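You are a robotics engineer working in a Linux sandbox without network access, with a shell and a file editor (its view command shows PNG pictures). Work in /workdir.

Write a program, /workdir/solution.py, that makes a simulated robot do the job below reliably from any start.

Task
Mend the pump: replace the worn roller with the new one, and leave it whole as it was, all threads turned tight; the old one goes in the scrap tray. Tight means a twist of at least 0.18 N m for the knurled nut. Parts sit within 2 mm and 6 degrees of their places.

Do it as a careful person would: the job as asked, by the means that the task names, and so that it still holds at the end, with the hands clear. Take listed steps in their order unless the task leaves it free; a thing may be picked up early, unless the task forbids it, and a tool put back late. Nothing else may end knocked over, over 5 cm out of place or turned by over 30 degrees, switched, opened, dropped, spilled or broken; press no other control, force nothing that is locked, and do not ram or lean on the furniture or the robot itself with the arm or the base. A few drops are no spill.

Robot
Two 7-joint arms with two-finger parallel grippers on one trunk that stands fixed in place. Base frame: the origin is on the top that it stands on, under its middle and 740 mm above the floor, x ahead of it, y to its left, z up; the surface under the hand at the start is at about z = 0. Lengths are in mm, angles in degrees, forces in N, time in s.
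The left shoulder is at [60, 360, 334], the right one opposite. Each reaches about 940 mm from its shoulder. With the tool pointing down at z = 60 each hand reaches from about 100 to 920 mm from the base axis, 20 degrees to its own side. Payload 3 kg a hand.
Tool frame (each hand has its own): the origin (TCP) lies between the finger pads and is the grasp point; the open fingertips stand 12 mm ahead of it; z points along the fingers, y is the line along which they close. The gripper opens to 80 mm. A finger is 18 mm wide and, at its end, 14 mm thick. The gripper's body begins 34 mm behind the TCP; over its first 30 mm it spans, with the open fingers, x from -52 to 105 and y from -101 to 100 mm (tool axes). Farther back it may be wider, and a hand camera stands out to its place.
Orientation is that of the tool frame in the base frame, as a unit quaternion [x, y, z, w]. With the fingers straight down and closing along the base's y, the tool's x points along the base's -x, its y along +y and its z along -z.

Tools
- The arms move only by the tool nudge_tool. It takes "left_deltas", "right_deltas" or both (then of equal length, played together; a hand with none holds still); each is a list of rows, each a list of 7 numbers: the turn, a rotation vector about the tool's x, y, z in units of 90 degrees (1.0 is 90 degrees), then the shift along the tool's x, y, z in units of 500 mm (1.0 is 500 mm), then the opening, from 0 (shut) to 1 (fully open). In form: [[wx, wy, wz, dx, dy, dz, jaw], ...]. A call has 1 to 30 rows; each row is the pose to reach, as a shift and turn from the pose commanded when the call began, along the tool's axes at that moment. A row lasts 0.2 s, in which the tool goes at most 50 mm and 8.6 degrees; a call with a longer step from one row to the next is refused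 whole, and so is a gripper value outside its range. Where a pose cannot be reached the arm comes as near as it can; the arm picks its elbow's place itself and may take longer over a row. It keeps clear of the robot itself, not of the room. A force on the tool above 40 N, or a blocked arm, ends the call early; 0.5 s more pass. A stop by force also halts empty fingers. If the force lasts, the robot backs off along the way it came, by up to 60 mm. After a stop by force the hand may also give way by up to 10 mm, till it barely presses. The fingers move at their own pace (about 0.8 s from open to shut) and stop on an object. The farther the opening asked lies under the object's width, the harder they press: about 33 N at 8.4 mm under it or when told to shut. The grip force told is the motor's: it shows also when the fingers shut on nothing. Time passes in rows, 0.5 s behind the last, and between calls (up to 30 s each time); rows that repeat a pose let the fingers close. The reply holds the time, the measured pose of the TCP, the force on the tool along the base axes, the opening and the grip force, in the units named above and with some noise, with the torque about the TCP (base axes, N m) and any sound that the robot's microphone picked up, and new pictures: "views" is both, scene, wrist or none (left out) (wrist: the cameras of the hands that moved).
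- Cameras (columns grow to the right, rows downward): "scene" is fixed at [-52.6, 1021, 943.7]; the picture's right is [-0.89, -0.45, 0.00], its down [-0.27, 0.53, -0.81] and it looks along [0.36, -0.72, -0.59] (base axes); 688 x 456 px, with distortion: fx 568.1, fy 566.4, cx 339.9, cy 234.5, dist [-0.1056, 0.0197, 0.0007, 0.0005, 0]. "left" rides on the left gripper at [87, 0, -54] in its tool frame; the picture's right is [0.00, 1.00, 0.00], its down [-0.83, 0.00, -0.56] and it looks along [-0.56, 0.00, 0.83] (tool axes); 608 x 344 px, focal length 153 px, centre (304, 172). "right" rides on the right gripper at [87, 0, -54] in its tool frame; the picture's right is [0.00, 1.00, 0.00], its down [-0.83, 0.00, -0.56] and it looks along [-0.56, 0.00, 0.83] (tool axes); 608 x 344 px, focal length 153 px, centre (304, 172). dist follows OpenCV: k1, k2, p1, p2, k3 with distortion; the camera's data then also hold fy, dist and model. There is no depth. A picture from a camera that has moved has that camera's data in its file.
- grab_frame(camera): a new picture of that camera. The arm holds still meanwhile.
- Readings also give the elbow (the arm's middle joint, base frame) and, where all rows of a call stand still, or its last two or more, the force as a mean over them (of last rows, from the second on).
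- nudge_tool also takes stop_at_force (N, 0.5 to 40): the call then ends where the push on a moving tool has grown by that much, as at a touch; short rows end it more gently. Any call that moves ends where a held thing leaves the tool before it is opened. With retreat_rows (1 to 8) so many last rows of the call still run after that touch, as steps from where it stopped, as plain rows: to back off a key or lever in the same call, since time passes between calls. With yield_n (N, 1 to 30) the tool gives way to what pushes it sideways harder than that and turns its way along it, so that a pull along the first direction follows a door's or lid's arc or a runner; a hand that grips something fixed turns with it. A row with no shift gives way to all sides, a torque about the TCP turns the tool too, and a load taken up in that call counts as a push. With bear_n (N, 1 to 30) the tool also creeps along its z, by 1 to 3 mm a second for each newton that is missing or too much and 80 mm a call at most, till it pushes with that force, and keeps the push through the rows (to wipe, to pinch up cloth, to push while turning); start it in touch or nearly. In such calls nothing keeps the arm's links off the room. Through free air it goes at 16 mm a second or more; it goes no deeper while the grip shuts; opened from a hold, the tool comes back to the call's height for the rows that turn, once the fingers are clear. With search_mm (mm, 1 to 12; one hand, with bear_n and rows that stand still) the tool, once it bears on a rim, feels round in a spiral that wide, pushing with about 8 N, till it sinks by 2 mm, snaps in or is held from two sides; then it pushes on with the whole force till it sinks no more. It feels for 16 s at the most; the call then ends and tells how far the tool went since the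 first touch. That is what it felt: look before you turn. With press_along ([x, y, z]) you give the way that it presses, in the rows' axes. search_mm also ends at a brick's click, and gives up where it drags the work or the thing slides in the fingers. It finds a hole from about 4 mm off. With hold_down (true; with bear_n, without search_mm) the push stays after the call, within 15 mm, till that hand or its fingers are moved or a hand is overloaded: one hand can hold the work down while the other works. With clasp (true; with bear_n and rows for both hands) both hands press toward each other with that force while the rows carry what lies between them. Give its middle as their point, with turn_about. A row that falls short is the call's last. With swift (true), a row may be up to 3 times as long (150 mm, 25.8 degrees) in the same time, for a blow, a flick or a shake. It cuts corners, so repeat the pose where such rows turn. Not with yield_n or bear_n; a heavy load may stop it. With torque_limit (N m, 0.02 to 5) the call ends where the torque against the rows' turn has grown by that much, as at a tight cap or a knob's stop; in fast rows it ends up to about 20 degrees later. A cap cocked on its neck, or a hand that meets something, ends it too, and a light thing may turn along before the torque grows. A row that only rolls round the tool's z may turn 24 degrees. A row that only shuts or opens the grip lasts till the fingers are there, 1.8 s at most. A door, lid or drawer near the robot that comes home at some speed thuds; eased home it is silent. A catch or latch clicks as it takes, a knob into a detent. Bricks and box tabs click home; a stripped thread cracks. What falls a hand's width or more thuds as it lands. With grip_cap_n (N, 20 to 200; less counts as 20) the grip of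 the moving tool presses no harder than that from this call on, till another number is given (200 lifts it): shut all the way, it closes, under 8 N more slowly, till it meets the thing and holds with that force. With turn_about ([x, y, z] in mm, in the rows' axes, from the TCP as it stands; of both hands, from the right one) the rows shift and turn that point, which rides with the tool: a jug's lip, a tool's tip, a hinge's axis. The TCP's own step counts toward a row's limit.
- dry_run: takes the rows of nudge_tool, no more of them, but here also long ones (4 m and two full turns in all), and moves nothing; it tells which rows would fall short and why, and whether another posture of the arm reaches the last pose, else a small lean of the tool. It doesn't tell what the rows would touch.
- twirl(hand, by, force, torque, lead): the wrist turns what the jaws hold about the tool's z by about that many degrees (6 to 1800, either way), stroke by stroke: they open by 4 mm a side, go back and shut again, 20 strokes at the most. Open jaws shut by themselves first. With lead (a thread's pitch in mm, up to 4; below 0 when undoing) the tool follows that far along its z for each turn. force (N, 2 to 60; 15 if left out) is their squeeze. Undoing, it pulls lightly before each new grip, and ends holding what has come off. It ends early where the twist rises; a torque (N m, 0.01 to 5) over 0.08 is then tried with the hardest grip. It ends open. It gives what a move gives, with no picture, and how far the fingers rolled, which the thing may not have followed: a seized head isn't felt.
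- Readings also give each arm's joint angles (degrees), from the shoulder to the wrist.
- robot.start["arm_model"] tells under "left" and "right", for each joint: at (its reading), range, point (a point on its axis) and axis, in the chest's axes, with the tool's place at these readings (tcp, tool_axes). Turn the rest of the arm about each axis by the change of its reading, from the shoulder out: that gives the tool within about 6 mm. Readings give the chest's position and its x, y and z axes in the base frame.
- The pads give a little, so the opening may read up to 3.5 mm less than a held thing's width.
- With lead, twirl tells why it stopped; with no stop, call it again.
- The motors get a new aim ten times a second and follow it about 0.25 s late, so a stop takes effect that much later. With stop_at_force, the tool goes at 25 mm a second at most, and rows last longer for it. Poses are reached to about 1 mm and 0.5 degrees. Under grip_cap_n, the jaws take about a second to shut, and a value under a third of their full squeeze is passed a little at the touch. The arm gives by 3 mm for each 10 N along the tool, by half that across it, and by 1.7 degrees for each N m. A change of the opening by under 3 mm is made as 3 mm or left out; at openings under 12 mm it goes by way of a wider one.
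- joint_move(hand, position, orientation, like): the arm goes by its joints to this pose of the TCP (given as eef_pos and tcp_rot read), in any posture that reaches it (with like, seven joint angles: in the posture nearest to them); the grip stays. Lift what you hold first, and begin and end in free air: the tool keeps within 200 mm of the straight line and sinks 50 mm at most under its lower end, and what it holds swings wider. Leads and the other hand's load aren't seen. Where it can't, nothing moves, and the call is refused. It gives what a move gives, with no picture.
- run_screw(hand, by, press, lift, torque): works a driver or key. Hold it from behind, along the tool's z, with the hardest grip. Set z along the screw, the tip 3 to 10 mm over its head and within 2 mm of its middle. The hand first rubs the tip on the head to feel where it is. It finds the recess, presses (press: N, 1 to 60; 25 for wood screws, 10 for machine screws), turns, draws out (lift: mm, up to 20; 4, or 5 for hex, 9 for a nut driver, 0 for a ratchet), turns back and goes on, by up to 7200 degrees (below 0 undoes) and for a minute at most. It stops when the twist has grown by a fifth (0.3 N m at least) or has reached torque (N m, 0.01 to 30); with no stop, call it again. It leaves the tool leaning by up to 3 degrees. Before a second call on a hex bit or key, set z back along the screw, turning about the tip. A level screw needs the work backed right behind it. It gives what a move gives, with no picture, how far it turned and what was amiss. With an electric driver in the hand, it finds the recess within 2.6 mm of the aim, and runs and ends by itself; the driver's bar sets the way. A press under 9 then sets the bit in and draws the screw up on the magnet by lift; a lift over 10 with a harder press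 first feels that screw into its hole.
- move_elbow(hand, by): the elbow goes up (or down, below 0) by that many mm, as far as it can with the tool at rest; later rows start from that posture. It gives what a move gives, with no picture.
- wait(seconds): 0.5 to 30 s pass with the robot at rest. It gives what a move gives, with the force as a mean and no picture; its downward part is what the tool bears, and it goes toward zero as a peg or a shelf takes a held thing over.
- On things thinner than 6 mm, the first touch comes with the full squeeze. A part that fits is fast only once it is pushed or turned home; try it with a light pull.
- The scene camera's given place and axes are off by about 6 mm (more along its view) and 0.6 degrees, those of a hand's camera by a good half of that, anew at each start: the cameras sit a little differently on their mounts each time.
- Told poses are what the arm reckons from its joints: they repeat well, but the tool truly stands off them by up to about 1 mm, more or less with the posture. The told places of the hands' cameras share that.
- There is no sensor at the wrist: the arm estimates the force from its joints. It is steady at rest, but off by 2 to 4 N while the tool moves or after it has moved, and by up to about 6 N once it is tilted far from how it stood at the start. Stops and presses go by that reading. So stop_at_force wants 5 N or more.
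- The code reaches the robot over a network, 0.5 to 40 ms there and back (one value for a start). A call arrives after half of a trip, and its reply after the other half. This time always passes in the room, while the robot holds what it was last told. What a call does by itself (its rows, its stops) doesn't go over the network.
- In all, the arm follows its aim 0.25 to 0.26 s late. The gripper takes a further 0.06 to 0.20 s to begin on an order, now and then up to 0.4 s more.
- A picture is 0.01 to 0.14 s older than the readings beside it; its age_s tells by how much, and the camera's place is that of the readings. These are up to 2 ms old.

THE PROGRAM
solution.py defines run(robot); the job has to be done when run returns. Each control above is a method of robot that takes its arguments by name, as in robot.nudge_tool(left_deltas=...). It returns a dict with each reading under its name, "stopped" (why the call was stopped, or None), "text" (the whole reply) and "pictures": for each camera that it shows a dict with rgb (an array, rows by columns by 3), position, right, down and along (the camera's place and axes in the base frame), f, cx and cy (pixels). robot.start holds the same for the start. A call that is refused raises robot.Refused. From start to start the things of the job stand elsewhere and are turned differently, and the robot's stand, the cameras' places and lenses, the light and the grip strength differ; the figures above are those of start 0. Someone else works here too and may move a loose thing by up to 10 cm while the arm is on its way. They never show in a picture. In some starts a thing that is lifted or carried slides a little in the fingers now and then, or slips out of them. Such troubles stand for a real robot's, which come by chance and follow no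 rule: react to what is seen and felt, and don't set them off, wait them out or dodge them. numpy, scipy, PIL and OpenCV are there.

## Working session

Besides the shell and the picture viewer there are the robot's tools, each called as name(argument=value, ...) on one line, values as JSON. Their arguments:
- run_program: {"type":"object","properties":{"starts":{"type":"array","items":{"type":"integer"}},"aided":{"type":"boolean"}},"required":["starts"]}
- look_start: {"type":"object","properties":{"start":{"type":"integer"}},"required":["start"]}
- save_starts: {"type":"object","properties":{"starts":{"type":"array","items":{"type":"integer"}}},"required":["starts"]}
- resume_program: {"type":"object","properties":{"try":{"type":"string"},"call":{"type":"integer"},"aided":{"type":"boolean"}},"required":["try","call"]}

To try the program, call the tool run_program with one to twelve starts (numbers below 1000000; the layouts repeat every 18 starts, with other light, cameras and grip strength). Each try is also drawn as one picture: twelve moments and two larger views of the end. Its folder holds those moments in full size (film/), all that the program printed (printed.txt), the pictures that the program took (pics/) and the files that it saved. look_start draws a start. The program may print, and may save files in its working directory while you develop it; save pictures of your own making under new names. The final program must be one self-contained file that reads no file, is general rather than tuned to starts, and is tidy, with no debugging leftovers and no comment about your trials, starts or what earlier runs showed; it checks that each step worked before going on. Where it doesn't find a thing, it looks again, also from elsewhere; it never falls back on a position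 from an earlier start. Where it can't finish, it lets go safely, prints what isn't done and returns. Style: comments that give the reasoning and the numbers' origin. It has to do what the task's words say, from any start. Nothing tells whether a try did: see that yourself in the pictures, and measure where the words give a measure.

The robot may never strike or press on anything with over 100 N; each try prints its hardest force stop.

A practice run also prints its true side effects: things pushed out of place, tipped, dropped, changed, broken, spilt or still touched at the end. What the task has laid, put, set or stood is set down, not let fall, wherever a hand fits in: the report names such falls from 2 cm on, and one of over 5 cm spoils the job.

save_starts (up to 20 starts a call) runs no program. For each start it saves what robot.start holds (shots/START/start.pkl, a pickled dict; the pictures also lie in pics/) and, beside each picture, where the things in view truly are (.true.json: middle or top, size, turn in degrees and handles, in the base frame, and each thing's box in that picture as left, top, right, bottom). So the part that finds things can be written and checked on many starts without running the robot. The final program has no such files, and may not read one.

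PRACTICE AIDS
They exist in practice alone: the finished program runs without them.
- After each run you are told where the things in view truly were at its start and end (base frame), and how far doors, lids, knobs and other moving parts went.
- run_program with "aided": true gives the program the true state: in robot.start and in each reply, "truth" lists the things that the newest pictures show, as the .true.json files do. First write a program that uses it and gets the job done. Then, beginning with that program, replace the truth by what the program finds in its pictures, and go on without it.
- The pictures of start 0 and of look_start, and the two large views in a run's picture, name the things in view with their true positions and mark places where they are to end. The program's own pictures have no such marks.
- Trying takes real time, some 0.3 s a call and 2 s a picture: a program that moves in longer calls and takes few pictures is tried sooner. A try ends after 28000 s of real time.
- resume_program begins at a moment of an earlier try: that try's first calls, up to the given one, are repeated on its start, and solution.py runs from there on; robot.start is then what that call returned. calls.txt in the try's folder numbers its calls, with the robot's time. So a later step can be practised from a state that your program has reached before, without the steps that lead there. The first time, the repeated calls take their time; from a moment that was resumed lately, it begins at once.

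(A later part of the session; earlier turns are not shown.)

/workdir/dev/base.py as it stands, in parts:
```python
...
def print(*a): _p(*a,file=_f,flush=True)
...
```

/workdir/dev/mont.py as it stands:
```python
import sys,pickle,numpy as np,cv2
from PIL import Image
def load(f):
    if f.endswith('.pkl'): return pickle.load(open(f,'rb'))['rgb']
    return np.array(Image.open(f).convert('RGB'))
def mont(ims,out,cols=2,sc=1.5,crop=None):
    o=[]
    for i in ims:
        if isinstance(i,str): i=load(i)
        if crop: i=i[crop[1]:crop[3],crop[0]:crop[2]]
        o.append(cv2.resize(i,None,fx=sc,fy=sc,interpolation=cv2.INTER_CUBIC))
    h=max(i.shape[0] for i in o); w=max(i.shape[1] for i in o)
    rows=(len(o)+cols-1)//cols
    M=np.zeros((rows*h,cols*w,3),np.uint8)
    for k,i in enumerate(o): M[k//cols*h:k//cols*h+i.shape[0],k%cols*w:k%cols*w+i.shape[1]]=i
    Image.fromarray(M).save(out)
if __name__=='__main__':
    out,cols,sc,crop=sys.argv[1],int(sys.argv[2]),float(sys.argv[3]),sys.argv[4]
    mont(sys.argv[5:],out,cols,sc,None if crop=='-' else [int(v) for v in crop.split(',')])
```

```bash
cd /workdir; cat src/70_job.py; cat dev/hooks.py dev/util.py dev/lg
```

```text
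# ------------------------------------------------------------------- the job

HOVER = 180.0       # a part hangs up to 25 mm under the TCP, and the nuts' tops are at 135
HIGH = 330.0        # the leaflet is 265 tall
TIGHT = 0.3         # N m, well over the 0.18 asked for
PITCH = 1.0         # mm, the studs' thread
# Places to look down from, for the left arm; the right one takes their mirror images.
LOOKOUTS = ((420, 200), (420, -130), (330, 40), (430, 420), (300, -250))


class Job:
    def __init__(self, robot):
        self.arms = [Arm(robot, "left"), Arm(robot, "right")]
        self.scene = Scene()

    # -------------------------------------------------------- getting about

    def travel(self, goal):
        """Goes up, across over everything, and down to a pose that is itself in free air."""
        arm = self.arm
        if arm.pose.p[2] < HOVER - 5:
            arm.move(at_height(arm.pose, HOVER), step=25)
        height = max(arm.pose.p[2], goal.p[2])
        if height > HOVER + 60 and flat_distance(arm.pose.p, goal.p) > 100:
            arm.move(at_height(arm.pose, height))
            arm.move(at_height(goal, height))
        arm.move(goal)

    def park(self, arm):
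        """Out of the way, high on its own side."""
        arm.move(at_height(arm.pose, max(arm.pose.p[2], 380)))
        arm.move(hand_pose((250, 720 * arm.sign, 420), 45 * arm.sign))

    def observe(self):
        view = self.arm.look()
        return view, self.scene.update(view)

    def lookouts(self):
        """Yields views of the table from high up, one place after another."""
        for x, y in LOOKOUTS:
            self.travel(hand_pose((x, y * self.arm.sign, HIGH), 0, 34))
            view = self.arm.look()
            view.tints()
            self.scene.update(view)
            yield view

    def survey(self):
        """Finds pump, tray and new roller, and maps the free table from at least three places."""
        scene = self.scene
        self.park(self.arms[1])
        views = []
        for view in self.lookouts():
            views.append(view)
            scene.track(scene.new, view)
            missing = [thing.name for thing in (scene.pump, scene.tray, scene.new) if thing.pose is None]
            if len(views) >= 3 and not missing:
                break
        else:
            raise Trouble("not found: " + ", ".join(missing))
        for view in views:
            scene.map_table(view)

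    def choose_arm(self, *points, keep=15.0):
        """Goes on with the present arm if it has that margin at all points, else with the better one."""
        def margin(arm):
            return min(arm.margin(point) for point in points)

        best = max(self.arms, key=margin)
        if margin(self.arm) < keep and best is not self.arm:
            self.park(self.arm)
            self.arm = best
            self.scene.map_table(next(self.lookouts()))
        if not self.arm.mount.known:
            self.calibrate()

    def calibrate(self):
        """Finds how the hand camera truly sits, from five views round the pump."""
        arm, pump = self.arm, self.scene.pump
        for _ in range(3):
            views = []
            for z, spin in ((260, 90), (170, 90), (170, 30), (170, -30), (170, -90)):
                point = arm.within_reach(pump.pose.p + z * UP)
                self.travel(hand_pose(point, arm.easy_yaw(point) + spin))
                views.append(self.observe()[0])
            pose, share = fit(views, pump.solids, at_height(pump.pose, 0), STANDING, (), (8, 6, 4, 3, 2, 2), arm.mount)
            if share > 0.7:
                pump.pose, arm.mount.known = pose, True
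                return
            arm.mount.error[:] = 0
            self.find(pump)
        raise Trouble("the views of the pump do not agree")

    def find(self, thing):
        """Looks for a thing that is not where it was, from high up."""
        if not any(self.scene.track(thing, view) for view in self.lookouts()):
            raise Trouble(f"the {thing.name} is nowhere to be seen")

    def hover(self, thing, plan):
        """Goes over the pose that `plan` gives for a thing, until a view from there finds it in place."""
        for _ in range(6):
            goal = plan()
            self.travel(at_height(goal, HOVER))
            view, seen = self.observe()
            if thing not in seen and not self.scene.track(thing, view):
                self.find(thing)
            elif flat_distance(plan().p, goal.p) < 8 and angle_between(plan(), goal) < 20:
                return view
        raise Trouble(f"the {thing.name} does not stay in one place")

    # ------------------------------------------------------- taking hold

    def place_of(self, part):
        return self.scene.pump.pose @ part.seat

    def turns_at_pump(self, part):
        """The hand's yaws on a part, in its own frame, that the wrist can take at the part's place."""
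        yaws = np.arange(90, 450, part.period or 180)
        rolls = [abs(self.arm.roll(self.place_of(part) @ part.grasp(yaw))) for yaw in yaws]
        return [yaw for roll, yaw in sorted(zip(rolls, yaws)) if roll < ROLL_RANGE]

    def close_on(self, part, grasp):
        """Comes down round a part and shuts the fingers. Tells whether it is held."""
        arm = self.arm
        arm.settle(at_height(grasp, arm.pose.p[2]))
        if not arm.feel(grasp):
            arm.settle(grasp)
            arm.set_fingers(0)
            if arm.holds(part):
                return True
            arm.set_fingers(part.opening)
        arm.move(raised(arm.pose, 40), step=15)
        return False

    def note_held(self, part, pose):
        self.arm.load, part.held = part, self.arm.pose.inverse() @ pose
        self.scene.set_mounted(part, False)

    def take_off(self, part):
        """Takes a part from its place on the pump and draws it off its pins or studs."""
        arm = self.arm
        for _ in range(3):
            arm.set_fingers(part.opening)
            yaw = self.turns_at_pump(part)[0]
            self.hover(self.scene.pump, lambda: self.place_of(part) @ part.grasp(yaw))
            if self.close_on(part, self.place_of(part) @ part.grasp(yaw)):
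                self.note_held(part, self.place_of(part) @ Pose.level(0, 0, 0, 0 if part.period else yaw - 90))
                if arm.feel(at_height(arm.pose, part.entry + part.grip + 5), force=30):
                    raise Trouble(f"the {part.name} sticks on the pump")
                return
        raise Trouble(f"the {part.name} could not be gripped")

    def plan_grasp(self, part):
        """The best pose to take a part standing on the table: room for the hand, and an easy wrist."""
        obstacles, fitting = self.scene.obstacles(part), self.turns_at_pump(part)

        def merit(yaw):
            tool = part.pose @ part.grasp(yaw)
            roll = abs(self.arm.roll(tool))
            return (min(clearance(tool, part.opening, obstacles), 25) - roll / 20 - 99 * (roll > ROLL_RANGE)
                    - 10 * (part.period and yaw not in fitting))

        return part.pose @ part.grasp(max(np.arange(90, 450, part.period or 15), key=merit))

    def pick_up(self, part):
        """Takes a part that stands on the table."""
        arm = self.arm
        for _ in range(4):
            arm.set_fingers(part.opening)
            self.hover(part, lambda: self.plan_grasp(part))
            grasp = self.plan_grasp(part)
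            arm.move(at_height(grasp, HOVER))
            # A last look with the fingertips just over it.
            before = part.pose
            if arm.feel(raised(grasp, 40), step=10) or not self.scene.track(part, arm.look()):
                continue
            if flat_distance(part.pose.p, before.p) > 8:
                continue
            grasp = part.pose @ before.inverse() @ grasp
            if self.close_on(part, grasp):
                self.note_held(part, part.pose if part.period else grasp @ part.grasp().inverse())
                arm.move(raised(arm.pose, 30), step=10)
                return
        raise Trouble(f"the {part.name} could not be picked up")

    def measure_hold(self, part, view):
        """Finds how the part sits in the fingers. The pads fix its y; it may slide or swing between them."""
        pose, share = fit([view.from_tool()], part.solids, part.held, (2, 0.3, 1, 0.5, 2, 4 if part.period else 0))
        if share >= part.trust:
            part.held = pose
        return share >= part.trust

    # ------------------------------------------------------ putting down

    def free_spot(self, part, near, avoid):
        """The tool's pose at the nearest place on the table with room for the part and the hand."""
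        arm, obstacles = self.arm, self.scene.obstacles(part)
        points = FLOOR[::2, ::2][self.scene.free[::2, ::2]]
        points = [p for p in points if arm.margin(p) > 50 and all(flat_distance(p, a) > 60 for a in avoid)]
        back = self.scene.pump.pose.inverse(), self.scene.tray.pose.inverse()
        best, most = None, 5.0
        for point in sorted(points, key=lambda p: flat_distance(p, near)):
            if any(np.all(np.abs(b(point)[:2]) < half) for b, half in zip(back, ((130, 100), (90, 75)))):
                continue
            for spin in (0, 30, -30, 60, -60, 90, -90):
                tool = hand_pose(point + part.grip * UP, arm.easy_yaw(point) + spin)
                room = clearance(tool, part.opening, obstacles, part)
                if room > 30:
                    return tool
                if room > most:
                    best, most = tool, room
        if best is None:
            raise Trouble(f"no room on the table for the {part.name}")
        return best

    def lay_down(self, part, place):
        """Lowers the held part onto a place until it bears, and lets go."""
        arm = self.arm
        goal = place @ part.held.inverse()
        arm.move(at_height(goal, HOVER))
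        if arm.feel(raised(goal, 12), step=10) or not arm.feel(raised(goal, -15), step=2, force=6):
            arm.move(raised(arm.pose, 30), step=15)
            return False
        self.release(part)
        part.pose = place
        return True

    def release(self, part):
        self.arm.set_fingers(part.opening)
        part.held = None
        self.arm.move(raised(self.arm.pose, 35), step=12)

    def set_aside(self, part):
        """Stands the held part on a free piece of table."""
        scene, avoid = self.scene, []
        for _ in range(6):
            spot = self.free_spot(part, self.place_of(part).p, avoid)
            self.travel(at_height(spot, HOVER))
            view, _ = self.observe()
            self.measure_hold(part, view)
            # Someone may have put something there since the table was mapped.
            shown, bare = scene.table_in(view)
            under = (np.abs(spot.inverse()(FLOOR)[..., :2]) < np.add(part.half, (15, 30))).all(2)
            clear = (under & shown & ~bare).sum() <= 2
            if clear and clearance(spot, part.opening, scene.obstacles(part), part) > 5:
                hold = part.grasp(90 - wrap(90 - hand_yaw(part.held.inverse()), part.period or 1e-9))
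                place = spot @ (hold if part.period else part.grasp()).inverse()
                if self.lay_down(part, place):
                    return
            avoid.append(spot.p)
        raise Trouble(f"the {part.name} could not be set down")

    def plan_scrap(self, part):
        """The tool's pose for standing a roller in the tray: near its middle, with room for the hand."""
        arm, obstacles = self.arm, self.scene.obstacles(part)
        tools = [hand_pose(point, arm.easy_yaw(point) + spin)
                 for point in self.scene.tray.pose(grid(-20, 20, -8, 8, 4, TRAY_FLOOR + part.grip)[::5, ::2].reshape(-1, 3))
                 for spin in range(-120, 121, 15)]
        return max(tools, key=lambda tool: min(clearance(tool, part.opening, obstacles), 14) + min(arm.margin(tool.p), 10)
                   - flat_distance(tool.p, self.scene.tray.pose.p) / 10 - abs(arm.roll(tool)) / 50)

    def scrap(self, part):
        for _ in range(3):
            view = self.hover(self.scene.tray, lambda: self.plan_scrap(part))
            self.measure_hold(part, view)
            if self.lay_down(part, self.plan_scrap(part) @ part.grasp().inverse()):
                return
        raise Trouble(f"the {part.name} could not be stood in the tray")

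    # ----------------------------------------------------------- fitting

    def plan_fit(self, part):
        """The tool's pose with the held part at its place; turned as it was, if the wrist allows."""
        spins = range(0, 360, part.period or (30 if part in self.scene.nuts else 180))
        tools = [self.place_of(part) @ Pose.level(0, 0, 0, spin) @ part.held.inverse() for spin in spins]
        if part.period and abs(self.arm.roll(tools[0])) < ROLL_RANGE + 10:
            return tools[0]
        return min(tools, key=lambda tool: abs(self.arm.roll(tool)))

    def put_on(self, part, depth):
        """Threads the held part onto its pins or studs, till its foot is at least `depth` mm under their tips."""
        arm = self.arm
        for attempt in range(4):
            view = self.hover(self.scene.pump, lambda: self.plan_fit(part))
            self.measure_hold(part, view)
            goal = self.plan_fit(part)
            entry = raised(goal, part.entry - part.seat.p[2])
            arm.move(raised(entry, 6), step=15)
            arm.settle(raised(entry, 6))
            arm.feel(raised(goal, -4), step=2)
            if arm.pose.p[2] > entry.p[2] - depth and attempt:
                arm.play([arm.pose] * 3, bear_n=10, search_mm=4)
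            if arm.pose.p[2] <= entry.p[2] - depth:
                self.release(part)
                self.scene.set_mounted(part, True)
                return
            arm.feel(raised(arm.pose, entry.p[2] + 8 - arm.pose.p[2]), force=30)
        raise Trouble(f"the {part.name} does not go onto the pump")

    def height_error(self, part):
        """How far over its place a mounted part sits, as a view from above shows it."""
        scene = self.scene
        yaw = self.turns_at_pump(part)[0]
        view = self.hover(scene.pump, lambda: self.place_of(part) @ part.grasp(yaw))
        scene.set_mounted(part, False)
        others = [(scene.pump.solids, scene.pump.pose)]
        scene.set_mounted(part, True)
        guesses = [raised(self.place_of(part), z) for z in (0, 3, 6)]
        pose, share = best_fit(view, part.solids, guesses, (0.2, 0.2, 10, 0, 0, 0), others)
        return pose.p[2] - self.place_of(part).p[2], share

    # -------------------------------------------------------------- nuts

    def nut_grasp(self, nut, spin, lift=0.0):
        point = self.place_of(nut).p + (nut.grip + lift) * UP
        return hand_pose(point, self.arm.easy_yaw(point) + spin)

    def unscrew(self, nut):
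        """Undoes a nut and ends holding it."""
        arm = self.arm
        arm.set_fingers(nut.opening)
        self.hover(self.scene.pump, lambda: self.nut_grasp(nut, -60))
        if not self.close_on(nut, self.nut_grasp(nut, -60)):
            raise Trouble(f"{nut.name} could not be gripped")
        for _ in range(6):
            reply = arm.call("twirl", hand=arm.side, by=-1800, force=30, lead=-PITCH)
            if "still held" in reply["text"]:
                arm.set_fingers(0)
                self.note_held(nut, arm.pose @ nut.grasp().inverse())
                arm.feel(hand_pose((*arm.pose.p[:2], STUD_TOP + nut.grip + 8), hand_yaw(arm.pose)), force=30)
                arm.move(at_height(arm.pose, HOVER), step=15)
                arm.lift_elbow()
                return
        raise Trouble(f"{nut.name} does not come off")

    def tighten(self, nut):
        """Runs down a nut that sits on its stud, and turns it tight."""
        arm = self.arm
        lift, _ = self.height_error(nut)
        self.hover(self.scene.pump, lambda: self.nut_grasp(nut, 60))
        if not self.close_on(nut, self.nut_grasp(nut, 60, lift)):
            raise Trouble(f"{nut.name} could not be gripped")
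        for _ in range(6):
            reply = arm.call("twirl", hand=arm.side, by=1800, force=30, lead=PITCH, torque=TIGHT)
            if "stopped:" in reply["text"]:
                break
        arm.set_fingers(nut.opening)
        arm.move(at_height(arm.pose, HOVER), step=15)
        arm.lift_elbow()

    # --------------------------------------------------------- the whole

    def mend(self):
        scene = self.scene
        self.survey()
        self.choose_arm(*(self.place_of(nut).p for nut in scene.nuts), scene.new.pose.p, scene.tray.pose.p, keep=60)
        for nut in scene.nuts:
            self.choose_arm(self.place_of(nut).p)
            self.unscrew(nut)
            self.set_aside(nut)
        for part in (scene.bridge, scene.plate):
            self.choose_arm(self.place_of(part).p)
            self.take_off(part)
            self.set_aside(part)
        self.choose_arm(self.place_of(scene.worn).p, scene.tray.pose.p)
        self.take_off(scene.worn)
        self.scrap(scene.worn)
        for part in (scene.new, scene.plate, scene.bridge):
            self.choose_arm(self.place_of(part).p, part.pose.p)
            self.pick_up(part)
            self.put_on(part, part.entry - part.seat.p[2] - 2)
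            self.height_error(part)
        for nut in scene.nuts:
            self.choose_arm(self.place_of(nut).p, nut.pose.p)
            self.pick_up(nut)
            self.put_on(nut, 3)
            self.tighten(nut)
            self.height_error(nut)
        self.park(self.arm)


def run(robot):
    job = Job(robot)
    try:
        job.mend()
    except Trouble as trouble:
        print("Not done:", trouble)


# ======================= development hooks (not part of the final program)
import pickle as _pickle, time as _time, traceback as _tb, os as _os
np.set_printoptions(suppress=True, precision=1, linewidth=250)
_log = open('log.txt', 'w'); _depth = [0]; _now = [0.0, 0]; _views = {}
def _say(*a): print(f'{_now[1]:3d} {_now[0]:6.1f}', ' ' * _depth[0], *a, file=_log, flush=True)
def _fmt(v):
    if isinstance(v, Pose): return f'[{v.p[0]:.1f} {v.p[1]:.1f} {v.p[2]:.1f} y{v.yaw:.1f} t{min(v.tilt,180-v.tilt):.1f}]'
    if isinstance(v, Thing): return v.name
    if isinstance(v, View): return f'view{getattr(v, "n", "")}'
    if isinstance(v, (float, np.floating)): return f'{v:.2f}'
    if isinstance(v, (tuple, list)): return '(' + ' '.join(_fmt(x) for x in v[:4]) + ')'
    if callable(v): return ''
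    return str(v)
def _trace(cls, name, enter=True, extra=None):
    f = getattr(cls, name)
    def g(self, *a, **k):
        if enter: _say(name, *map(_fmt, a))
        _depth[0] += 1
        try: r = f(self, *a, **k)
        except Trouble as e:
            if not hasattr(e, 'said'): _say('!!', type(e).__name__, e); e.said = 1
            raise
        finally: _depth[0] -= 1
        if extra: _say('=', name, extra(self, r, *a))
        elif r is not None and not isinstance(r, View): _say('=', name, _fmt(r))
        return r
    setattr(cls, name, g)
_last = {}
_fit0 = fit
def fit(views, shape, pose, *a, **k):
    r = _fit0(views, shape, pose, *a, **k); _last['fit'] = r; return r
_quiet = ('travel', 'observe', 'lookouts', 'place_of', 'turns_at_pump', 'nut_grasp', 'mend', 'note_held', 'measure_hold', 'calibrate', 'choose_arm')
for _n, _f in list(vars(Job).items()):
    if callable(_f) and not _n.startswith(('_', 'plan_')) and _n not in _quiet: _trace(Job, _n)
_trace(Job, 'calibrate', True, lambda s, r: f'{s.arm.side} {np.round(s.arm.mount.error,2).tolist()} {_fmt(s.scene.pump.pose)} {_last["fit"][1]:.2f}')
_trace(Job, 'measure_hold', False, lambda s, r, p, v: f'{_fmt(r)} {_fmt(v)} {p.name} grip-point {p.held((0,0,p.grip))} rot {Rotation.from_matrix(p.held.R@p.grasp(90-wrap(90-hand_yaw(p.held.inverse()),60)+0 if 0 else round((hand_yaw(p.held.inverse())-90)/60)*60+90).R).as_rotvec(degrees=True)} {_last["fit"][1]:.2f}')
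_trace(Thing, 'follow', False, lambda s, r, v, *a: f'{s.name} {_fmt(v)} {_fmt(_last["fit"])}')
_trace(Thing, 'search', False, lambda s, r, v, *a: f'{s.name} {_fmt(v)} {r} {_fmt(s.pose)}')
_look0 = Arm.look
def _look(self):
    v = _look0(self); v.n = _now[1]; _views[v.n] = v; return v
Arm.look = _look
class _Proxy:
    def __init__(s, robot, replay=None, upto=0):
        s.robot, s.Refused, s.rec, s.replay, s.upto = robot, robot.Refused, open('record.pkl', 'wb'), replay, upto
        s.start = replay[0][2] if replay else robot.start
        s.keep('start', {}, s.start)
    def keep(s, name, kw, r):
        r = dict(r); r['pictures'] = {c: {**p, 'rgb': cv2.imencode('.png', np.asarray(p['rgb']))[1]} for c, p in (r.get('pictures') or {}).items() if name != 'start'}
        _pickle.dump((name, kw, r), s.rec); s.rec.flush()
    def __getattr__(s, name):
        def call(**kw):
            _now[1] += 1
            if _now[1] <= s.upto:
                n0, k0, r = s.replay[_now[1]]
                if n0 != name: raise SystemExit(f'replay diverges at {_now[1]}: {n0} != {name}')
            else: r = getattr(s.robot, name)(**kw)
            s.keep(name, kw, r); _now[0] = r.get('time_s', _now[0])
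            if r.get('truth') and name == 'grab_frame':
                _say('T', '; '.join(f"{t['name']} {t.get('centre')} {t.get('yaw')} {t.get('tilt','')}" for t in r['truth'] if t['name'] not in ('leaflet',)))
            if name != 'grab_frame':
                side = kw.get('hand') or ('left' if 'left_deltas' in kw else 'right')
                more = ' | '.join(l for l in r['text'].split('\n') if not l.startswith(('left_', 'right_', 'chest', 'time_s')) and 'joints allow' not in l and 'stops so far' not in l)
                if name == 'move_elbow': more = ''
                opts = {k: v for k, v in kw.items() if k not in ('views', 'hand') and 'deltas' not in k}
                R = Rotation.from_quat(r[side + '_tcp_rot']).as_matrix()
                _say('.', name[:5], side[0], len(kw.get(side + '_deltas', [])), ' '.join(f'{k[:4]}={v}' for k, v in opts.items() if k != 'grip_cap_n' and not isinstance(v, list)), np.array(r[side + '_eef_pos']), f'y{hand_yaw(Pose(R=R)):.1f} t{180-Pose(R=R).tilt:.1f}',
                     'F', np.array(r[side + '_ft_force']), f"Tz {r[side+'_torque'][2]:.2f} g {r[side+'_finger_gap']}/{r[side+'_grasp_force']:.0f}", 'q', np.round(r[side + '_joint angles']).astype(int)[[2, 3, 4, 6]], more[:260])
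            return r
        return call
def _load(path):
    out = []
    with open(path, 'rb') as f:
        while True:
            try: n, k, r = _pickle.load(f)
            except (EOFError, _pickle.UnpicklingError): return out
            for p in r['pictures'].values(): p['rgb'] = cv2.imdecode(p['rgb'], -1)
            out.append((n, k, r))
_run0 = run
_RESUME = None
def run(robot):
    t = _time.process_time()
    try: _run0(_Proxy(robot, *((_load(_RESUME[0]), _RESUME[1]) if _RESUME else ())))
    except Exception:
        _say(_tb.format_exc()); print('CRASH', _tb.format_exc()[-300:])
    _say('END cpu', round(_time.process_time() - t))
import sys,glob,pickle,json,os
sys.path.insert(0,'/workdir/dev')
from mont import mont
for f in sorted(glob.glob('/workdir/src/*.py')): exec(compile(open(f).read(),f,'exec'))
np.set_printoptions(suppress=True,precision=2,linewidth=200)
def loadview(f,mount):
    d=pickle.load(open(f,'rb'))
    v=View(d,mount,Pose(d['p'],d['R']),d['gap']); v.d=d; return v
def draw(view,items,sc=4,pad=12,box=None,others=(),reach=0):
    """items: (shape,pose)"""
    pts=[]
    for sh,po in items:
        r=outline(view,sh,po,[o for o in list(items)+list(others) if o[0] is not sh or o[1] is not po])
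        if len(r): pts.append(view.project(po(r[:,:3])))
    P=np.vstack(pts) if pts else np.array([[0,0],[607,343]])
    if box is None:
        x0,y0=np.maximum(P.min(0)-pad,0).astype(int); x1,y1=np.minimum(P.max(0)+pad,[608,344]).astype(int)
    else: x0,y0,x1,y1=box
    im=cv2.resize(np.ascontiguousarray(view.d['rgb'][y0:y1,x0:x1]),None,fx=sc,fy=sc,interpolation=cv2.INTER_CUBIC)
    for p in (P-[x0,y0]+.5)*sc-.5 if pts else []:
        cv2.circle(im,(int(p[0]*16),int(p[1]*16)),16,(0,255,255),-1,cv2.LINE_AA,4)
    return im
def load_record(path):
    out=[]
    with open(path,'rb') as f:
        while True:
            try: n,k,r=pickle.load(f)
            except (EOFError,pickle.UnpicklingError): return out
            out.append((n,k,r))
def rec(run,start): return load_record(f'/workdir/runs/{run}_start{start}/record.pkl')
def rgb_of(r): return [cv2.imdecode(p['rgb'],-1) for p in r['pictures'].values()][0]
#!/bin/bash
# lg run start from to [width] : compact log lines by call number
awk -v a=$3 -v b=$4 '$1>=a && $1<=b' /workdir/runs/$1_start$2/log.txt | grep -v " T " | sed -E 's/ +/ /g; s/\[ /[/g; s/nudge //; s/ \((left|right) hand\)//; s/hand out of reach, approached as far as the arm can: row [0-9]+/SHORT/; s/the force on the tool changed by as much as was asked.*/TOUCH/; s/\(the readings are from.*//' | cut -c1-${5:-170}
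```

```bash
cd /workdir; cp solution.py dev/exp012.py; sed -n '/^def posture/,$p' solution.py | head -130; grep -E "TQ|JM" runs/012_start23/log.txt | cut -c1-110 | awk 'NR%2==0' | head -120
```

```text
def posture(arm, tool):
    az, d = arm.polar(tool((0,0,-207))); r, h = d-88, tool((0,0,-207))[2]-334; D=np.hypot(r,h); a,b=326.6,392.8
    j4=206.76-np.degrees(np.arccos(np.clip((a*a+b*b-D*D)/(2*a*b),-1,1)))
    j2=np.degrees(np.arctan2(r,h)-np.arccos(np.clip((a*a+D*D-b*b)/(2*a*D),-1,1)))-14.63
    return [float(v) for v in (-arm.sign*az,j2,0,j4,0,180-j2-j4,arm.roll(tool)-45)]
def jm(arm,tool):
    like=posture(arm,tool)
    try:
        r=arm.call('joint_move',hand=arm.side,position=tool.p.tolist(),orientation=Rotation.from_matrix(tool.R).as_quat().tolist(),like=like)
        _say('JM like',np.round(like),'got',np.round(arm.joints))
    except arm.robot.Refused as e: _say('JM refused',e)
def dry(arm,tools):
    rows=[[*Rotation.from_matrix(s.R).as_rotvec(degrees=True)/90,*s.p/500,.5] for s in [arm.pose.inverse()@t for t in tools]]
    return arm.robot.robot.dry_run(**{arm.side+'_deltas':np.array(rows).tolist()})
def _run0(robot):
    job=Job(robot); S=job.scene; L,R=job.arms
    job.survey()
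    if abs(S.pump.pose.p[0]-157)<20 and S.pump.pose.p[1]<0:
        for az,d,z in ((62,407,420),(90,400,420),(90,400,720),(120,400,720),(45,400,720)):
            jm(L,hand_pose(L.shoulder+turn('z',az)@(d,0,z),az-45))
            for dirn in (-70,-45,-15):
                out=[]
                for zz in (131,180,240):
                    u=turn('z',dirn)[:,0]; P=lambda dd: hand_pose(L.shoulder+u*dd+zz*UP,dirn+90)
                    if zz==131: jm(R,at_height(P(290),250))
                    ok=[dd for dd in (260,240,225,210,195,180,165) if 'short' not in dry(R,[P(290),P(dd)])['text']]
                    out.append(min(ok,default=None))
                _say('PARK',az,z,'dir',dirn,out)
        _say(dry(R,[P(290)])); _say(dry(R,[P(290),P(100)]))
        return
    job.choose_arm(*(job.place_of(n).p for n in S.nuts),keep=60); arm=job.arm; nut=S.nuts[1]
    arm.set_fingers(42); jm(arm,at_height(job.nut_grasp(nut,0),250))
    job.hover(S.pump,lambda:job.nut_grasp(nut,0)); g=job.nut_grasp(nut,0,2); job.close_on(nut,g)
    y0=hand_yaw(g)
    def to(a,**k):
        t=hand_pose(g.p,y0+a); r0=arm.play(arm.path(t,45)+[t]*2,**k); r=robot.last
        _say('TQ',a,f'{wrap(hand_yaw(arm.pose)-y0):.1f}',r[arm.side+'_torque'][2],r[arm.side+'_ft_force'][2])
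    def regrip(a):
        arm.set_fingers(36); to(a); arm.look(); arm.set_fingers(0)
    for a in (0,-3,-6,-9,-12,-9,-6,-3,0,3,6,10,20,40,60,90): to(a)
    regrip(-90)
    for a in (-60,0,60,90,60,30,0,-30,-60,-70,-80,-90): to(a)
    regrip(90)
    for a in range(85,-91,-5):
        to(a)
        if abs(robot.last[arm.side+'_torque'][2])>.6: break
    arm.set_fingers(36); to(a); arm.look()
_k0=_Proxy.keep
def _k(s,n,kw,r): s.last=r; _k0(s,n,kw,r)
_Proxy.keep=_k
 50   70.7  TQ 0 -0.3 -0.06 -0.9
 52   72.9  TQ -6 -6.1 0.03 -1.0
 54   75.2  TQ -12 -12.1 0.04 1.0
 56   77.4  TQ -6 -5.9 -0.18 -0.2
 58   79.7  TQ 0 0.4 -0.2 -0.3
 60   81.9  TQ 6 6.0 -0.03 -0.1
 62   84.3  TQ 20 20.2 -0.14 -0.5
 64   87.4  TQ 60 60.0 0.01 3.1
 68   96.9  TQ -90 -89.9 -0.06 0.3
 72  102.5  TQ 0 0.2 -0.17 -8.6
 74  106.7  TQ 90 89.8 -0.16 -12.7
 76  110.2  TQ 30 30.2 -0.15 -20.1
 78  113.6  TQ -30 -29.8 -0.17 -17.6
 80  116.6  TQ -70 -70.4 -0.01 -11.8
 82  119.3  TQ -90 -89.9 -0.08 -5.7
 88  129.1  TQ 85 85.3 -0.09 4.8
 90  131.4  TQ 75 75.0 -0.14 9.0
 92  133.6  TQ 65 65.0 -0.05 9.2
 94  135.8  TQ 55 54.8 -0.17 8.5
 96  138.1  TQ 45 44.8 -0.05 6.4
 98  140.3  TQ 35 35.1 -0.11 3.8
100  142.6  TQ 25 25.1 0.06 3.2
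102  144.8  TQ 15 14.8 -0.04 2.6
104  147.0  TQ 5 4.9 -0.01 1.9
106  149.3  TQ -5 -5.3 -0.11 1.2
108  151.5  TQ -15 -15.1 -0.04 1.2
110  153.7  TQ -25 -24.7 -0.11 1.3
112  156.0  TQ -35 -35.0 -0.15 2.3
114  158.2  TQ -45 -45.0 -0.09 5.5
116  160.4  TQ -55 -55.2 -0.13 7.7
118  162.7  TQ -65 -64.9 -0.02 8.6
120  164.9  TQ -75 -74.7 -0.12 9.7
122  167.2  TQ -85 -85.2 -0.1 11.1
125  170.9  TQ -90 -90.4 -0.08 6.8
```

```bash
cd /workdir; for s in 23 25; do echo == $s; grep -E "TQ| T |JM" runs/012_start$s/log.txt | sed -E 's/.* T .*(nut[^;]*);.*(nut[^;]*).*/T \1 \2/' | awk '{ if ($3=="TQ") printf "(%s %s %s %s) ", $4,$5,$6,$7; else print "\n" substr($0,1,200) }' | tail -12; done; dev/lg 012 23 46 72 200
```

```text
== 23

T nut [363.0, 212.0, 126.0] -76.0 0 nut [395.0, 84.0, 126.0] -76.0 0

 39   59.2  JM like [ 53.   7.   0. 123.   0.  50. -45.] got [ 53.   7.  -0. 123.   0.  51. -45.]

T nut [363.0, 212.0, 126.0] -76.0 0 nut [395.0, 84.0, 126.0] -76.0 0
(0 -0.3 -0.06 -0.9) (-3 -2.4 0.09 1.9) (-6 -6.1 0.03 -1.0) (-9 -8.7 0.14 -0.4) (-12 -12.1 0.04 1.0) (-9 -9.6 -0.25 -0.1) (-6 -5.9 -0.18 -0.2) (-3 -3.2 -0.17 -0.1) (0 0.4 -0.2 -0.3) (3 3.0 -0.07 -0.2) (6 6.0 -0.03 -0.1) (10 9.7 -0.11 -0.3) (20 20.2 -0.14 -0.5) (40 40.2 -0.1 0.5) (60 60.0 0.01 3.1) (90 89.7 0.04 4.6) (-90 -89.9 -0.06 0.3) 
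T nut [363.0, 212.0, 126.0] -76.0 0 nut [395.0, 84.0, 127.0] 22.0 0
(-60 -60.2 -0.15 -4.1) (0 0.2 -0.17 -8.6) (60 60.0 -0.18 -13.1) (90 89.8 -0.16 -12.7) (60 59.8 -0.13 -17.9) (30 30.2 -0.15 -20.1) (0 -0.1 -0.09 -18.6) (-30 -29.8 -0.17 -17.6) (-60 -60.1 0.11 -13.9) (-70 -70.4 -0.01 -11.8) (-80 -80.1 -0.1 -10.4) (-90 -89.9 -0.08 -5.7) (90 90.9 -0.04 -0.7) 
T nut [363.0, 210.0, 126.0] -76.0 0 nut [395.0, 82.0, 127.0] 115.0 0
(85 85.3 -0.09 4.8) (80 79.7 -0.13 6.2) (75 75.0 -0.14 9.0) (70 70.1 -0.09 6.5) (65 65.0 -0.05 9.2) (60 60.1 -0.02 8.5) (55 54.8 -0.17 8.5) (50 50.3 -0.07 6.7) (45 44.8 -0.05 6.4) (40 40.0 -0.09 4.7) (35 35.1 -0.11 3.8) (30 30.0 0.01 2.7) (25 25.1 0.06 3.2) (20 20.1 0.11 3.1) (15 14.8 -0.04 2.6) (10 10.3 -0.02 2.7) (5 4.9 -0.01 1.9) (0 0.2 -0.09 1.6) (-5 -5.3 -0.11 1.2) (-10 -9.6 0.0 2.4) (-15 -15.1 -0.04 1.2) (-20 -20.4 -0.13 0.2) (-25 -24.7 -0.11 1.3) (-30 -30.0 -0.16 1.6) (-35 -35.0 -0.15 2.3) (-40 -40.2 -0.04 2.4) (-45 -45.0 -0.09 5.5) (-50 -50.0 -0.11 5.0) (-55 -55.2 -0.13 7.7) (-60 -60.1 -0.07 7.9) (-65 -64.9 -0.02 8.6) (-70 -70.2 0.04 9.6) (-75 -74.7 -0.12 9.7) (-80 -80.2 -0.1 9.3) (-85 -85.2 -0.1 11.1) (-90 -89.9 -0.06 12.3) (-90 -90.4 -0.08 6.8) 
T nut [362.0, 213.0, 126.0] -77.0 0 nut [391.0, 84.0, 126.0] -67.0 0
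== 25

T nut [213.0, 121.0, 126.0] -94.0 0 nut [205.0, -11.0, 126.0] -94.0 0

 36   66.5  JM like [ 68. -23.   0. 156.   0.  47. -45.] got [ 65. -23.   2. 156.   1.  47. -46.]

T nut [213.0, 121.0, 126.0] -94.0 0 nut [205.0, -11.0, 126.0] -94.0 0
(0 0.1 0.2 0.6) (-3 -3.0 0.1 -1.0) (-6 -6.2 0.09 0.0) (-9 -8.8 0.01 0.9) (-12 -11.9 0.16 -2.7) (-9 -9.7 -0.11 -3.9) (-6 -5.9 -0.26 -4.1) (-3 -3.2 -0.15 -2.1) (0 0.0 -0.11 -3.3) (3 3.2 -0.11 -3.7) (6 5.9 0.01 -3.4) (10 9.8 -0.05 -2.2) (20 20.4 -0.04 -2.1) (40 39.9 0.03 -1.8) (60 60.1 0.07 -0.1) (90 89.8 -0.02 -0.8) (-90 -89.7 -0.07 -0.2) 
T nut [213.0, 121.0, 126.0] -94.0 0 nut [204.0, -11.0, 127.0] 6.0 0
(-60 -60.1 0.04 3.7) (0 0.3 0.19 2.6) (60 60.0 -0.06 3.9) (90 90.0 0.01 7.2) (60 60.1 0.11 9.9) (30 30.1 0.0 13.0) (0 0.3 0.12 11.0) (-30 -30.1 0.01 12.3) (-60 -60.1 -0.08 13.2) (-70 -69.9 -0.01 13.2) (-80 -80.2 0.03 12.2) (-90 -90.0 0.0 11.8) (90 89.8 0.0 -0.7) 
T nut [213.0, 121.0, 126.0] -94.0 0 nut [204.0, -11.0, 127.0] 38.0 0
(85 85.1 0.1 -2.4) (80 80.2 0.19 -7.9) (75 75.0 0.24 -12.5) (70 70.2 0.16 -18.0) (65 65.0 0.1 -17.7) (60 59.7 0.06 -18.8) (55 55.2 0.05 -17.7) (50 50.0 0.0 -18.0) (45 44.7 0.06 -15.5) (40 40.1 -0.03 -13.1) (35 35.0 0.03 -12.0) (30 30.2 0.13 -9.2) (25 24.9 0.23 -5.2) (20 20.2 0.09 -3.9) (15 14.7 0.15 -4.9) (10 9.9 0.1 -1.5) (5 5.2 0.06 -6.6) (0 0.0 0.06 -9.0) (-5 -5.2 0.05 -11.7) (-10 -9.8 0.01 -14.6) (-15 -15.0 0.0 -16.9) (-20 -20.2 0.03 -19.3) (-25 -24.9 0.14 -19.5) (-30 -30.3 0.13 -21.3) (-35 -34.9 0.17 -19.9) (-40 -39.7 0.16 -18.3) (-45 -44.9 0.22 -17.9) (-50 -49.7 0.29 -17.2) (-55 -55.4 0.45 -17.1) (-60 -59.8 0.48 -15.2) (-65 -65.0 0.49 -15.1) (-70 -70.0 0.42 -14.1) (-75 -75.4 0.38 -14.2) (-80 -80.2 0.23 -14.2) (-85 -84.8 0.05 -11.7) (-90 -90.2 0.03 -8.2) (-90 -90.2 0.09 0.0) 
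T nut [213.0, 122.0, 126.0] -93.0 0 nut [206.0, -10.0, 126.0] -114.0 0
 46 66.6 . r 2 [395.1 84.5 132. ] y-262.1 t0.4 F [0. 0.6 0.3] Tz -0.14 g 42.0/0 q [1 126 0 -45] 
 47 67.5 . r 2 [394.4 84. 131.9] y-261.6 t0.3 F [0.7 0.5 0.1] Tz -0.14 g 42.0/0 q [1 126 0 -45] 
 48 68.5 . r 2 [394.5 83.8 131.8] y-262.1 t0.2 F [0.9 0.8 -0.7] Tz -0.06 g 42.0/0 q [1 126 -1 -44] 
 49 69.6 . r 2 [394.7 84. 132. ] y-262.1 t0.7 F [3.2 1.2 -1.2] Tz -0.14 g 24.8/37 q [0 126 -1 -44] 
 49 69.6 = close_on True
 50 70.7 . r 3 [394.7 84. 132. ] y-262.3 t0.2 F [2.3 -1.2 -0.9] Tz -0.06 g 24.8/37 q [1 126 0 -44] 
 50 70.7 TQ 0 -0.3 -0.06 -0.9
 51 71.8 . r 3 [394.7 84.4 132. ] y-264.4 t0.2 F [-1.1 -5. 1.9] Tz 0.09 g 24.8/37 q [1 126 0 -42] 
 51 71.8 TQ -3 -2.4 0.09 1.9
 52 72.9 . r 3 [394.9 85.2 132.1] y-268.1 t0.0 F [2.1 -0.2 -1. ] Tz 0.03 g 24.8/37 q [0 126 0 -39] 
 52 72.9 TQ -6 -6.1 0.03 -1.0
 53 74.0 . r 3 [395. 85.2 132.1] y89.4 t0.0 F [-0.1 2.6 -0.4] Tz 0.14 g 24.8/37 q [0 126 0 -36] 
 53 74.0 TQ -9 -8.7 0.14 -0.4
 54 75.2 . r 3 [395. 85. 132.1] y85.9 t0.1 F [0.7 3.2 1. ] Tz 0.04 g 24.8/37 q [-1 126 1 -33] 
 54 75.2 TQ -12 -12.1 0.04 1.0
 55 76.3 . r 3 [395. 85. 132.] y88.4 t0.3 F [1.6 4. -0.1] Tz -0.25 g 24.8/37 q [0 126 0 -36] 
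 55 76.3 TQ -9 -9.6 -0.25 -0.1
 56 77.4 . r 3 [394.9 85. 132. ] y-267.9 t0.3 F [2.6 7.5 -0.2] Tz -0.18 g 24.8/37 q [0 126 0 -39] 
 56 77.4 TQ -6 -5.9 -0.18 -0.2
 57 78.5 . r 3 [394.8 84.9 132. ] y-265.2 t0.2 F [2.8 7.4 -0.1] Tz -0.17 g 24.8/37 q [1 126 -1 -41] 
 57 78.5 TQ -3 -3.2 -0.17 -0.1
 58 79.7 . r 3 [394.8 84.9 132.1] y-261.6 t0.2 F [2.4 10.5 -0.3] Tz -0.20 g 24.8/38 q [2 126 -1 -45] 
 58 79.7 TQ 0 0.4 -0.2 -0.3
 59 80.8 . r 3 [394.7 84.8 132.1] y-259.0 t0.0 F [6.2 13.4 -0.2] Tz -0.07 g 24.8/37 q [2 126 -1 -47] 
 59 80.8 TQ 3 3.0 -0.07 -0.2
 60 81.9 . r 3 [394.7 84.8 132.1] y-256.0 t0.3 F [4.3 12.3 -0.1] Tz -0.03 g 24.8/37 q [2 126 -1 -50] 
 60 81.9 TQ 6 6.0 -0.03 -0.1
 61 83.0 . r 3 [394.6 84.7 132.1] y-252.3 t0.2 F [4. 15.5 -0.3] Tz -0.11 g 24.8/37 q [1 126 -1 -54] 
 61 83.0 TQ 10 9.7 -0.11 -0.3
 62 84.3 . r 4 [394.5 84.7 132.1] y-241.8 t0.4 F [3.4 13.8 -0.5] Tz -0.14 g 24.8/37 q [3 126 -2 -64] 
 62 84.3 TQ 20 20.2 -0.14 -0.5
 63 85.8 . r 5 [394.3 84.5 132.2] y-221.8 t0.1 F [0.2 11.8 0.5] Tz -0.10 g 24.8/37 q [7 126 -4 -83] 
 63 85.8 TQ 40 40.2 -0.1 0.5
 64 87.4 . r 5 [394.2 84.2 132.2] y-202.0 t0.1 F [-1.3 13.3 3.1] Tz 0.01 g 24.8/37 q [10 126 -6 -101] 
 64 87.4 TQ 60 60.0 0.01 3.1
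 65 89.1 . r 6 [394.2 83.8 132.1] y-172.3 t0.1 F [-3.6 6.6 4.6] Tz 0.04 g 24.8/37 q [16 126 -9 -129] 
 65 89.1 TQ 90 89.7 0.04 4.6
 66 90.8 . r 2 [394.2 83.8 132.1] y-172.3 t0.1 F [0.4 -1.1 -0.7] Tz 0.02 g 35.6/0 q [16 126 -9 -129] 
 67 95.3 . r 20 [396.3 80.2 129.2] y31.3 t0.6 F [-0.5 0.1 1.6] Tz -0.07 g 35.6/0 q [-9 126 5 18] 
 68 96.9 . r 5 [396.6 80. 129.2] y8.1 t0.6 F [0.5 0.2 0.3] Tz -0.06 g 35.6/0 q [-12 126 7 40] 
 68 96.9 TQ -90 -89.9 -0.06 0.3
 70 98.2 . r 2 [395.6 83.6 129.6] y8.4 t0.3 F [0.5 8.6 0.4] Tz -0.10 g 24.8/36 q [-12 126 7 40] 
 71 99.9 . r 6 [395.4 83.9 129.7] y37.8 t0.3 F [4.4 8.8 -4.1] Tz -0.15 g 24.8/37 q [-6 126 4 13] 
 71 99.9 TQ -60 -60.2 -0.15 -4.1
 72 102.5 . r 10 [394.8 84.2 129.8] y-261.8 t0.2 F [3.7 9.5 -8.6] Tz -0.17 g 24.8/37 q [2 126 -1 -44] 
 72 102.5 TQ 0 0.2 -0.17 -8.6
```

```bash
cd /workdir; cat > dev/reach.py <<'EOF'
import json,glob,numpy as np
for s in range(18):
    f=glob.glob(f'shots/{s}/**/*scene*.true.json',recursive=True)[0]
    d=json.load(open(f)); d=d if isinstance(d,list) else d.get('things',d)
    T={}
    for t in d: T.setdefault(t['name'],[]).append(t)
    if s==0: print({k:len(v) for k,v in T.items()}); print(d[0])
    p=T['media pump'][0]; c=np.array(p['centre'][:2]); a=np.radians(p['yaw']); u=np.array([np.cos(a),np.sin(a)])
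    new=[t for t in T.get('roller',[]) if t['centre'][2]<30]
    tray=[v[0] for k,v in T.items() if 'tray' in k]; leaf=[v[0] for k,v in T.items() if 'leaf' in k]
    pts={'n1':c-66*u,'n2':c+66*u,'c':c}
    if new: pts['new']=np.array(new[0]['centre'][:2])
    if tray: pts['tray']=np.array(tray[0]['centre'][:2])
    print(s,f"pump {c} {p['yaw']:.0f}",' '.join(f"{k} {np.hypot(*(v-[60,360])):.0f}/{np.hypot(*(v-[60,-360])):.0f}" for k,v in pts.items()),'| new',pts.get('new'),'tray',pts.get('tray'),'leaf',leaf and (leaf[0]['centre'][:2],leaf[0]['yaw']))
EOF
python3 dev/reach.py
```

```text
{'media pump': 1, 'roller': 3, 'roller plate': 1, 'bearing bridge': 1, 'knurled nut': 2, 'leaflet': 1}
{'name': 'media pump', 'centre': [278.0, 132.0, 65.0], 'size': [200.0, 140.0, 129.0], 'yaw': -38.0, 'tilt': 0, 'foot_top_z': [0.0, 129.0], 'box': [339, 262, 429, 352]}
0 pump [278. 132.] -38 n1 250/558 n2 381/526 c 315/538 new 560/375 | new [ 348. -120.] tray None leaf ([610.0, -41.0], -109.0)Traceback (most recent call last):
  File "/workdir/dev/reach.py", line 13, in <module>
    if tray: pts['tray']=np.array(tray[0]['centre'][:2])
                                  ~~~~~~~^^^^^^^^^^
KeyError: 'centre'
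```

View /workdir/start0/pics/000_scene.png

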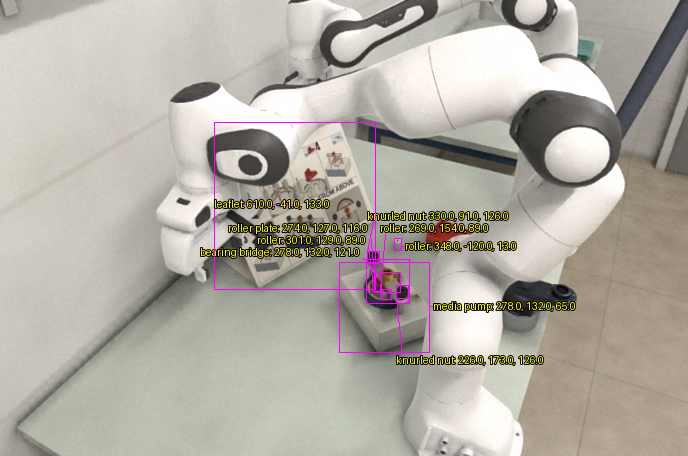

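```bash
cd /workdir; cat > dev/reach.py <<'EOF'
import json,glob,numpy as np
for s in range(18):
    T={}
    for f in glob.glob(f'shots/{s}/**/*.true.json',recursive=True):
        d=json.load(open(f)); d=d if isinstance(d,list) else d.get('things',d)
        for t in d:
            t['centre']=t.get('centre') or t.get('top') or [v for k,v in t.items() if isinstance(v,list)][0]
            T.setdefault(t['name'],[]).append(t)
    p=T['media pump'][0]; c=np.array(p['centre'][:2]); a=np.radians(p['yaw']); u=np.array([np.cos(a),np.sin(a)])
    new=[t for t in T.get('roller',[]) if t['centre'][2]<30]
    tray=[v[0] for k,v in T.items() if 'tray' in k]; leaf=[v[0] for k,v in T.items() if 'leaf' in k]
    pts={'n1':c-66*u,'n2':c+66*u,'c':c}
    if new: pts['new']=np.array(new[0]['centre'][:2])
    if tray: pts['tray']=np.array(tray[0]['centre'][:2])
    print(s,f"pump {c} {p['yaw']:.0f}",' '.join(f"{k} {np.hypot(*(v-[60,360])):.0f}/{np.hypot(*(v-[60,-360])):.0f}" for k,v in pts.items()),'| new',pts.get('new'),'tray',pts.get('tray'),'leaf',leaf and (leaf[0]['centre'][:2],leaf[0]['yaw']))
EOF
python3 dev/reach.py
```

```text
0 pump [278. 132.] -38 n1 250/558 n2 381/526 c 315/538 new 560/375 | new [ 348. -120.] tray None leaf ([610.0, -41.0], -109.0)
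1 pump [274. 240.] -72 n1 202/690 n2 297/586 c 245/637 new 517/295 tray 498/448 | new [ 238. -125.] tray [366. -33.] leaf ([557.0, 266.0], -77.0)
2 pump [220. 139.] -47 n1 208/559 n2 338/495 c 273/524 new 521/392 tray 538/249 | new [336. -82.] tray [ 206. -158.] leaf ([508.0, 152.0], -78.0)
3 pump [298. 104.] -87 n1 302/579 n2 402/466 c 350/521 new 629/236 tray 618/344 | new [ 261. -236.] tray [ 355. -183.] leaf ([624.0, -57.0], -83.0)
4 pump [340. 327.] -58 n1 246/782 n2 327/705 c 282/742 new 523/404 tray 402/340 | new [348. -77.] tray [149. -32.] leaf ([602.0, 127.0], -94.0)
5 pump [379. 148.] -76 n1 337/647 n2 434/556 c 383/600 new 497/468 tray 592/258 | new [381. -20.] tray [ 260. -197.] leaf ([636.0, -9.0], -92.0)
6 pump [283. 170.] -32 n1 228/589 n2 358/568 c 293/575 new 409/420 tray 560/349 | new [265.   6.] tray [ 325. -133.] leaf ([565.0, 182.0], -102.0)
7 pump [209.  55.] -94 n1 284/505 n2 398/378 c 339/441 new 415/669 tray 512/452 | new [439. 191.] tray [379. -40.] leaf ([610.0, 147.0], -90.0)
8 pump [357.  19.] -76 n1 395/525 n2 512/444 c 452/482 new 396/388 tray 666/314 | new [215.  -4.] tray [ 350. -240.] leaf ([605.0, -32.0], -92.0)
9 pump [157. -69.] -105 n1 383/373 n2 499/241 c 440/307 new 431/573 tray 489/492 | new [403.  99.] tray [393.   2.] leaf ([603.0, 130.0], -89.0)
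10 pump [336. 194.] -88 n1 291/678 n2 362/562 c 322/619 new 203/573 tray 525/467 | new [184. 199.] tray [400. -40.] leaf ([587.0, 185.0], -86.0)
11 pump [255.  75.] -115 n1 317/543 n2 383/411 c 345/477 new 521/305 tray 647/380 | new [ 253. -124.] tray [ 400. -190.] leaf ([567.0, 119.0], -70.0)
12 pump [299.  28.] -108 n1 374/520 n2 451/392 c 409/456 | new None tray None leaf ([578.0, 15.0], -100.0)
13 pump [307. 122.] -97 n1 308/604 n2 386/480 c 343/542 new 378/378 tray 545/263 | new [174.   0.] tray [ 228. -158.] leaf ([577.0, 10.0], -90.0)
14 pump [356. 342.] -74 n1 282/814 n2 325/712 c 297/762 new 485/491 tray 337/502 | new [389.   4.] tray [269.  96.] leaf ([620.0, 252.0], -74.0)
15 pump [276. 173.] -151 n1 315/628 n2 270/525 c 286/575 new 352/392 tray 533/325 | new [154.  21.] tray [ 283. -124.] leaf ([584.0, 181.0], -101.0)
16 pump [280. -27.] -103 n1 399/462 n2 496/338 c 445/399 new 413/332 tray 645/156 | new [154. -42.] tray [ 189. -272.] leaf ([526.0, 17.0], -85.0)
17 pump [193.  17.] -63 n1 302/448 n2 434/357 c 368/400 new 566/294 tray 437/566 | new [ 278. -162.] tray [404.  90.] leaf ([643.0, -2.0], -84.0)
```

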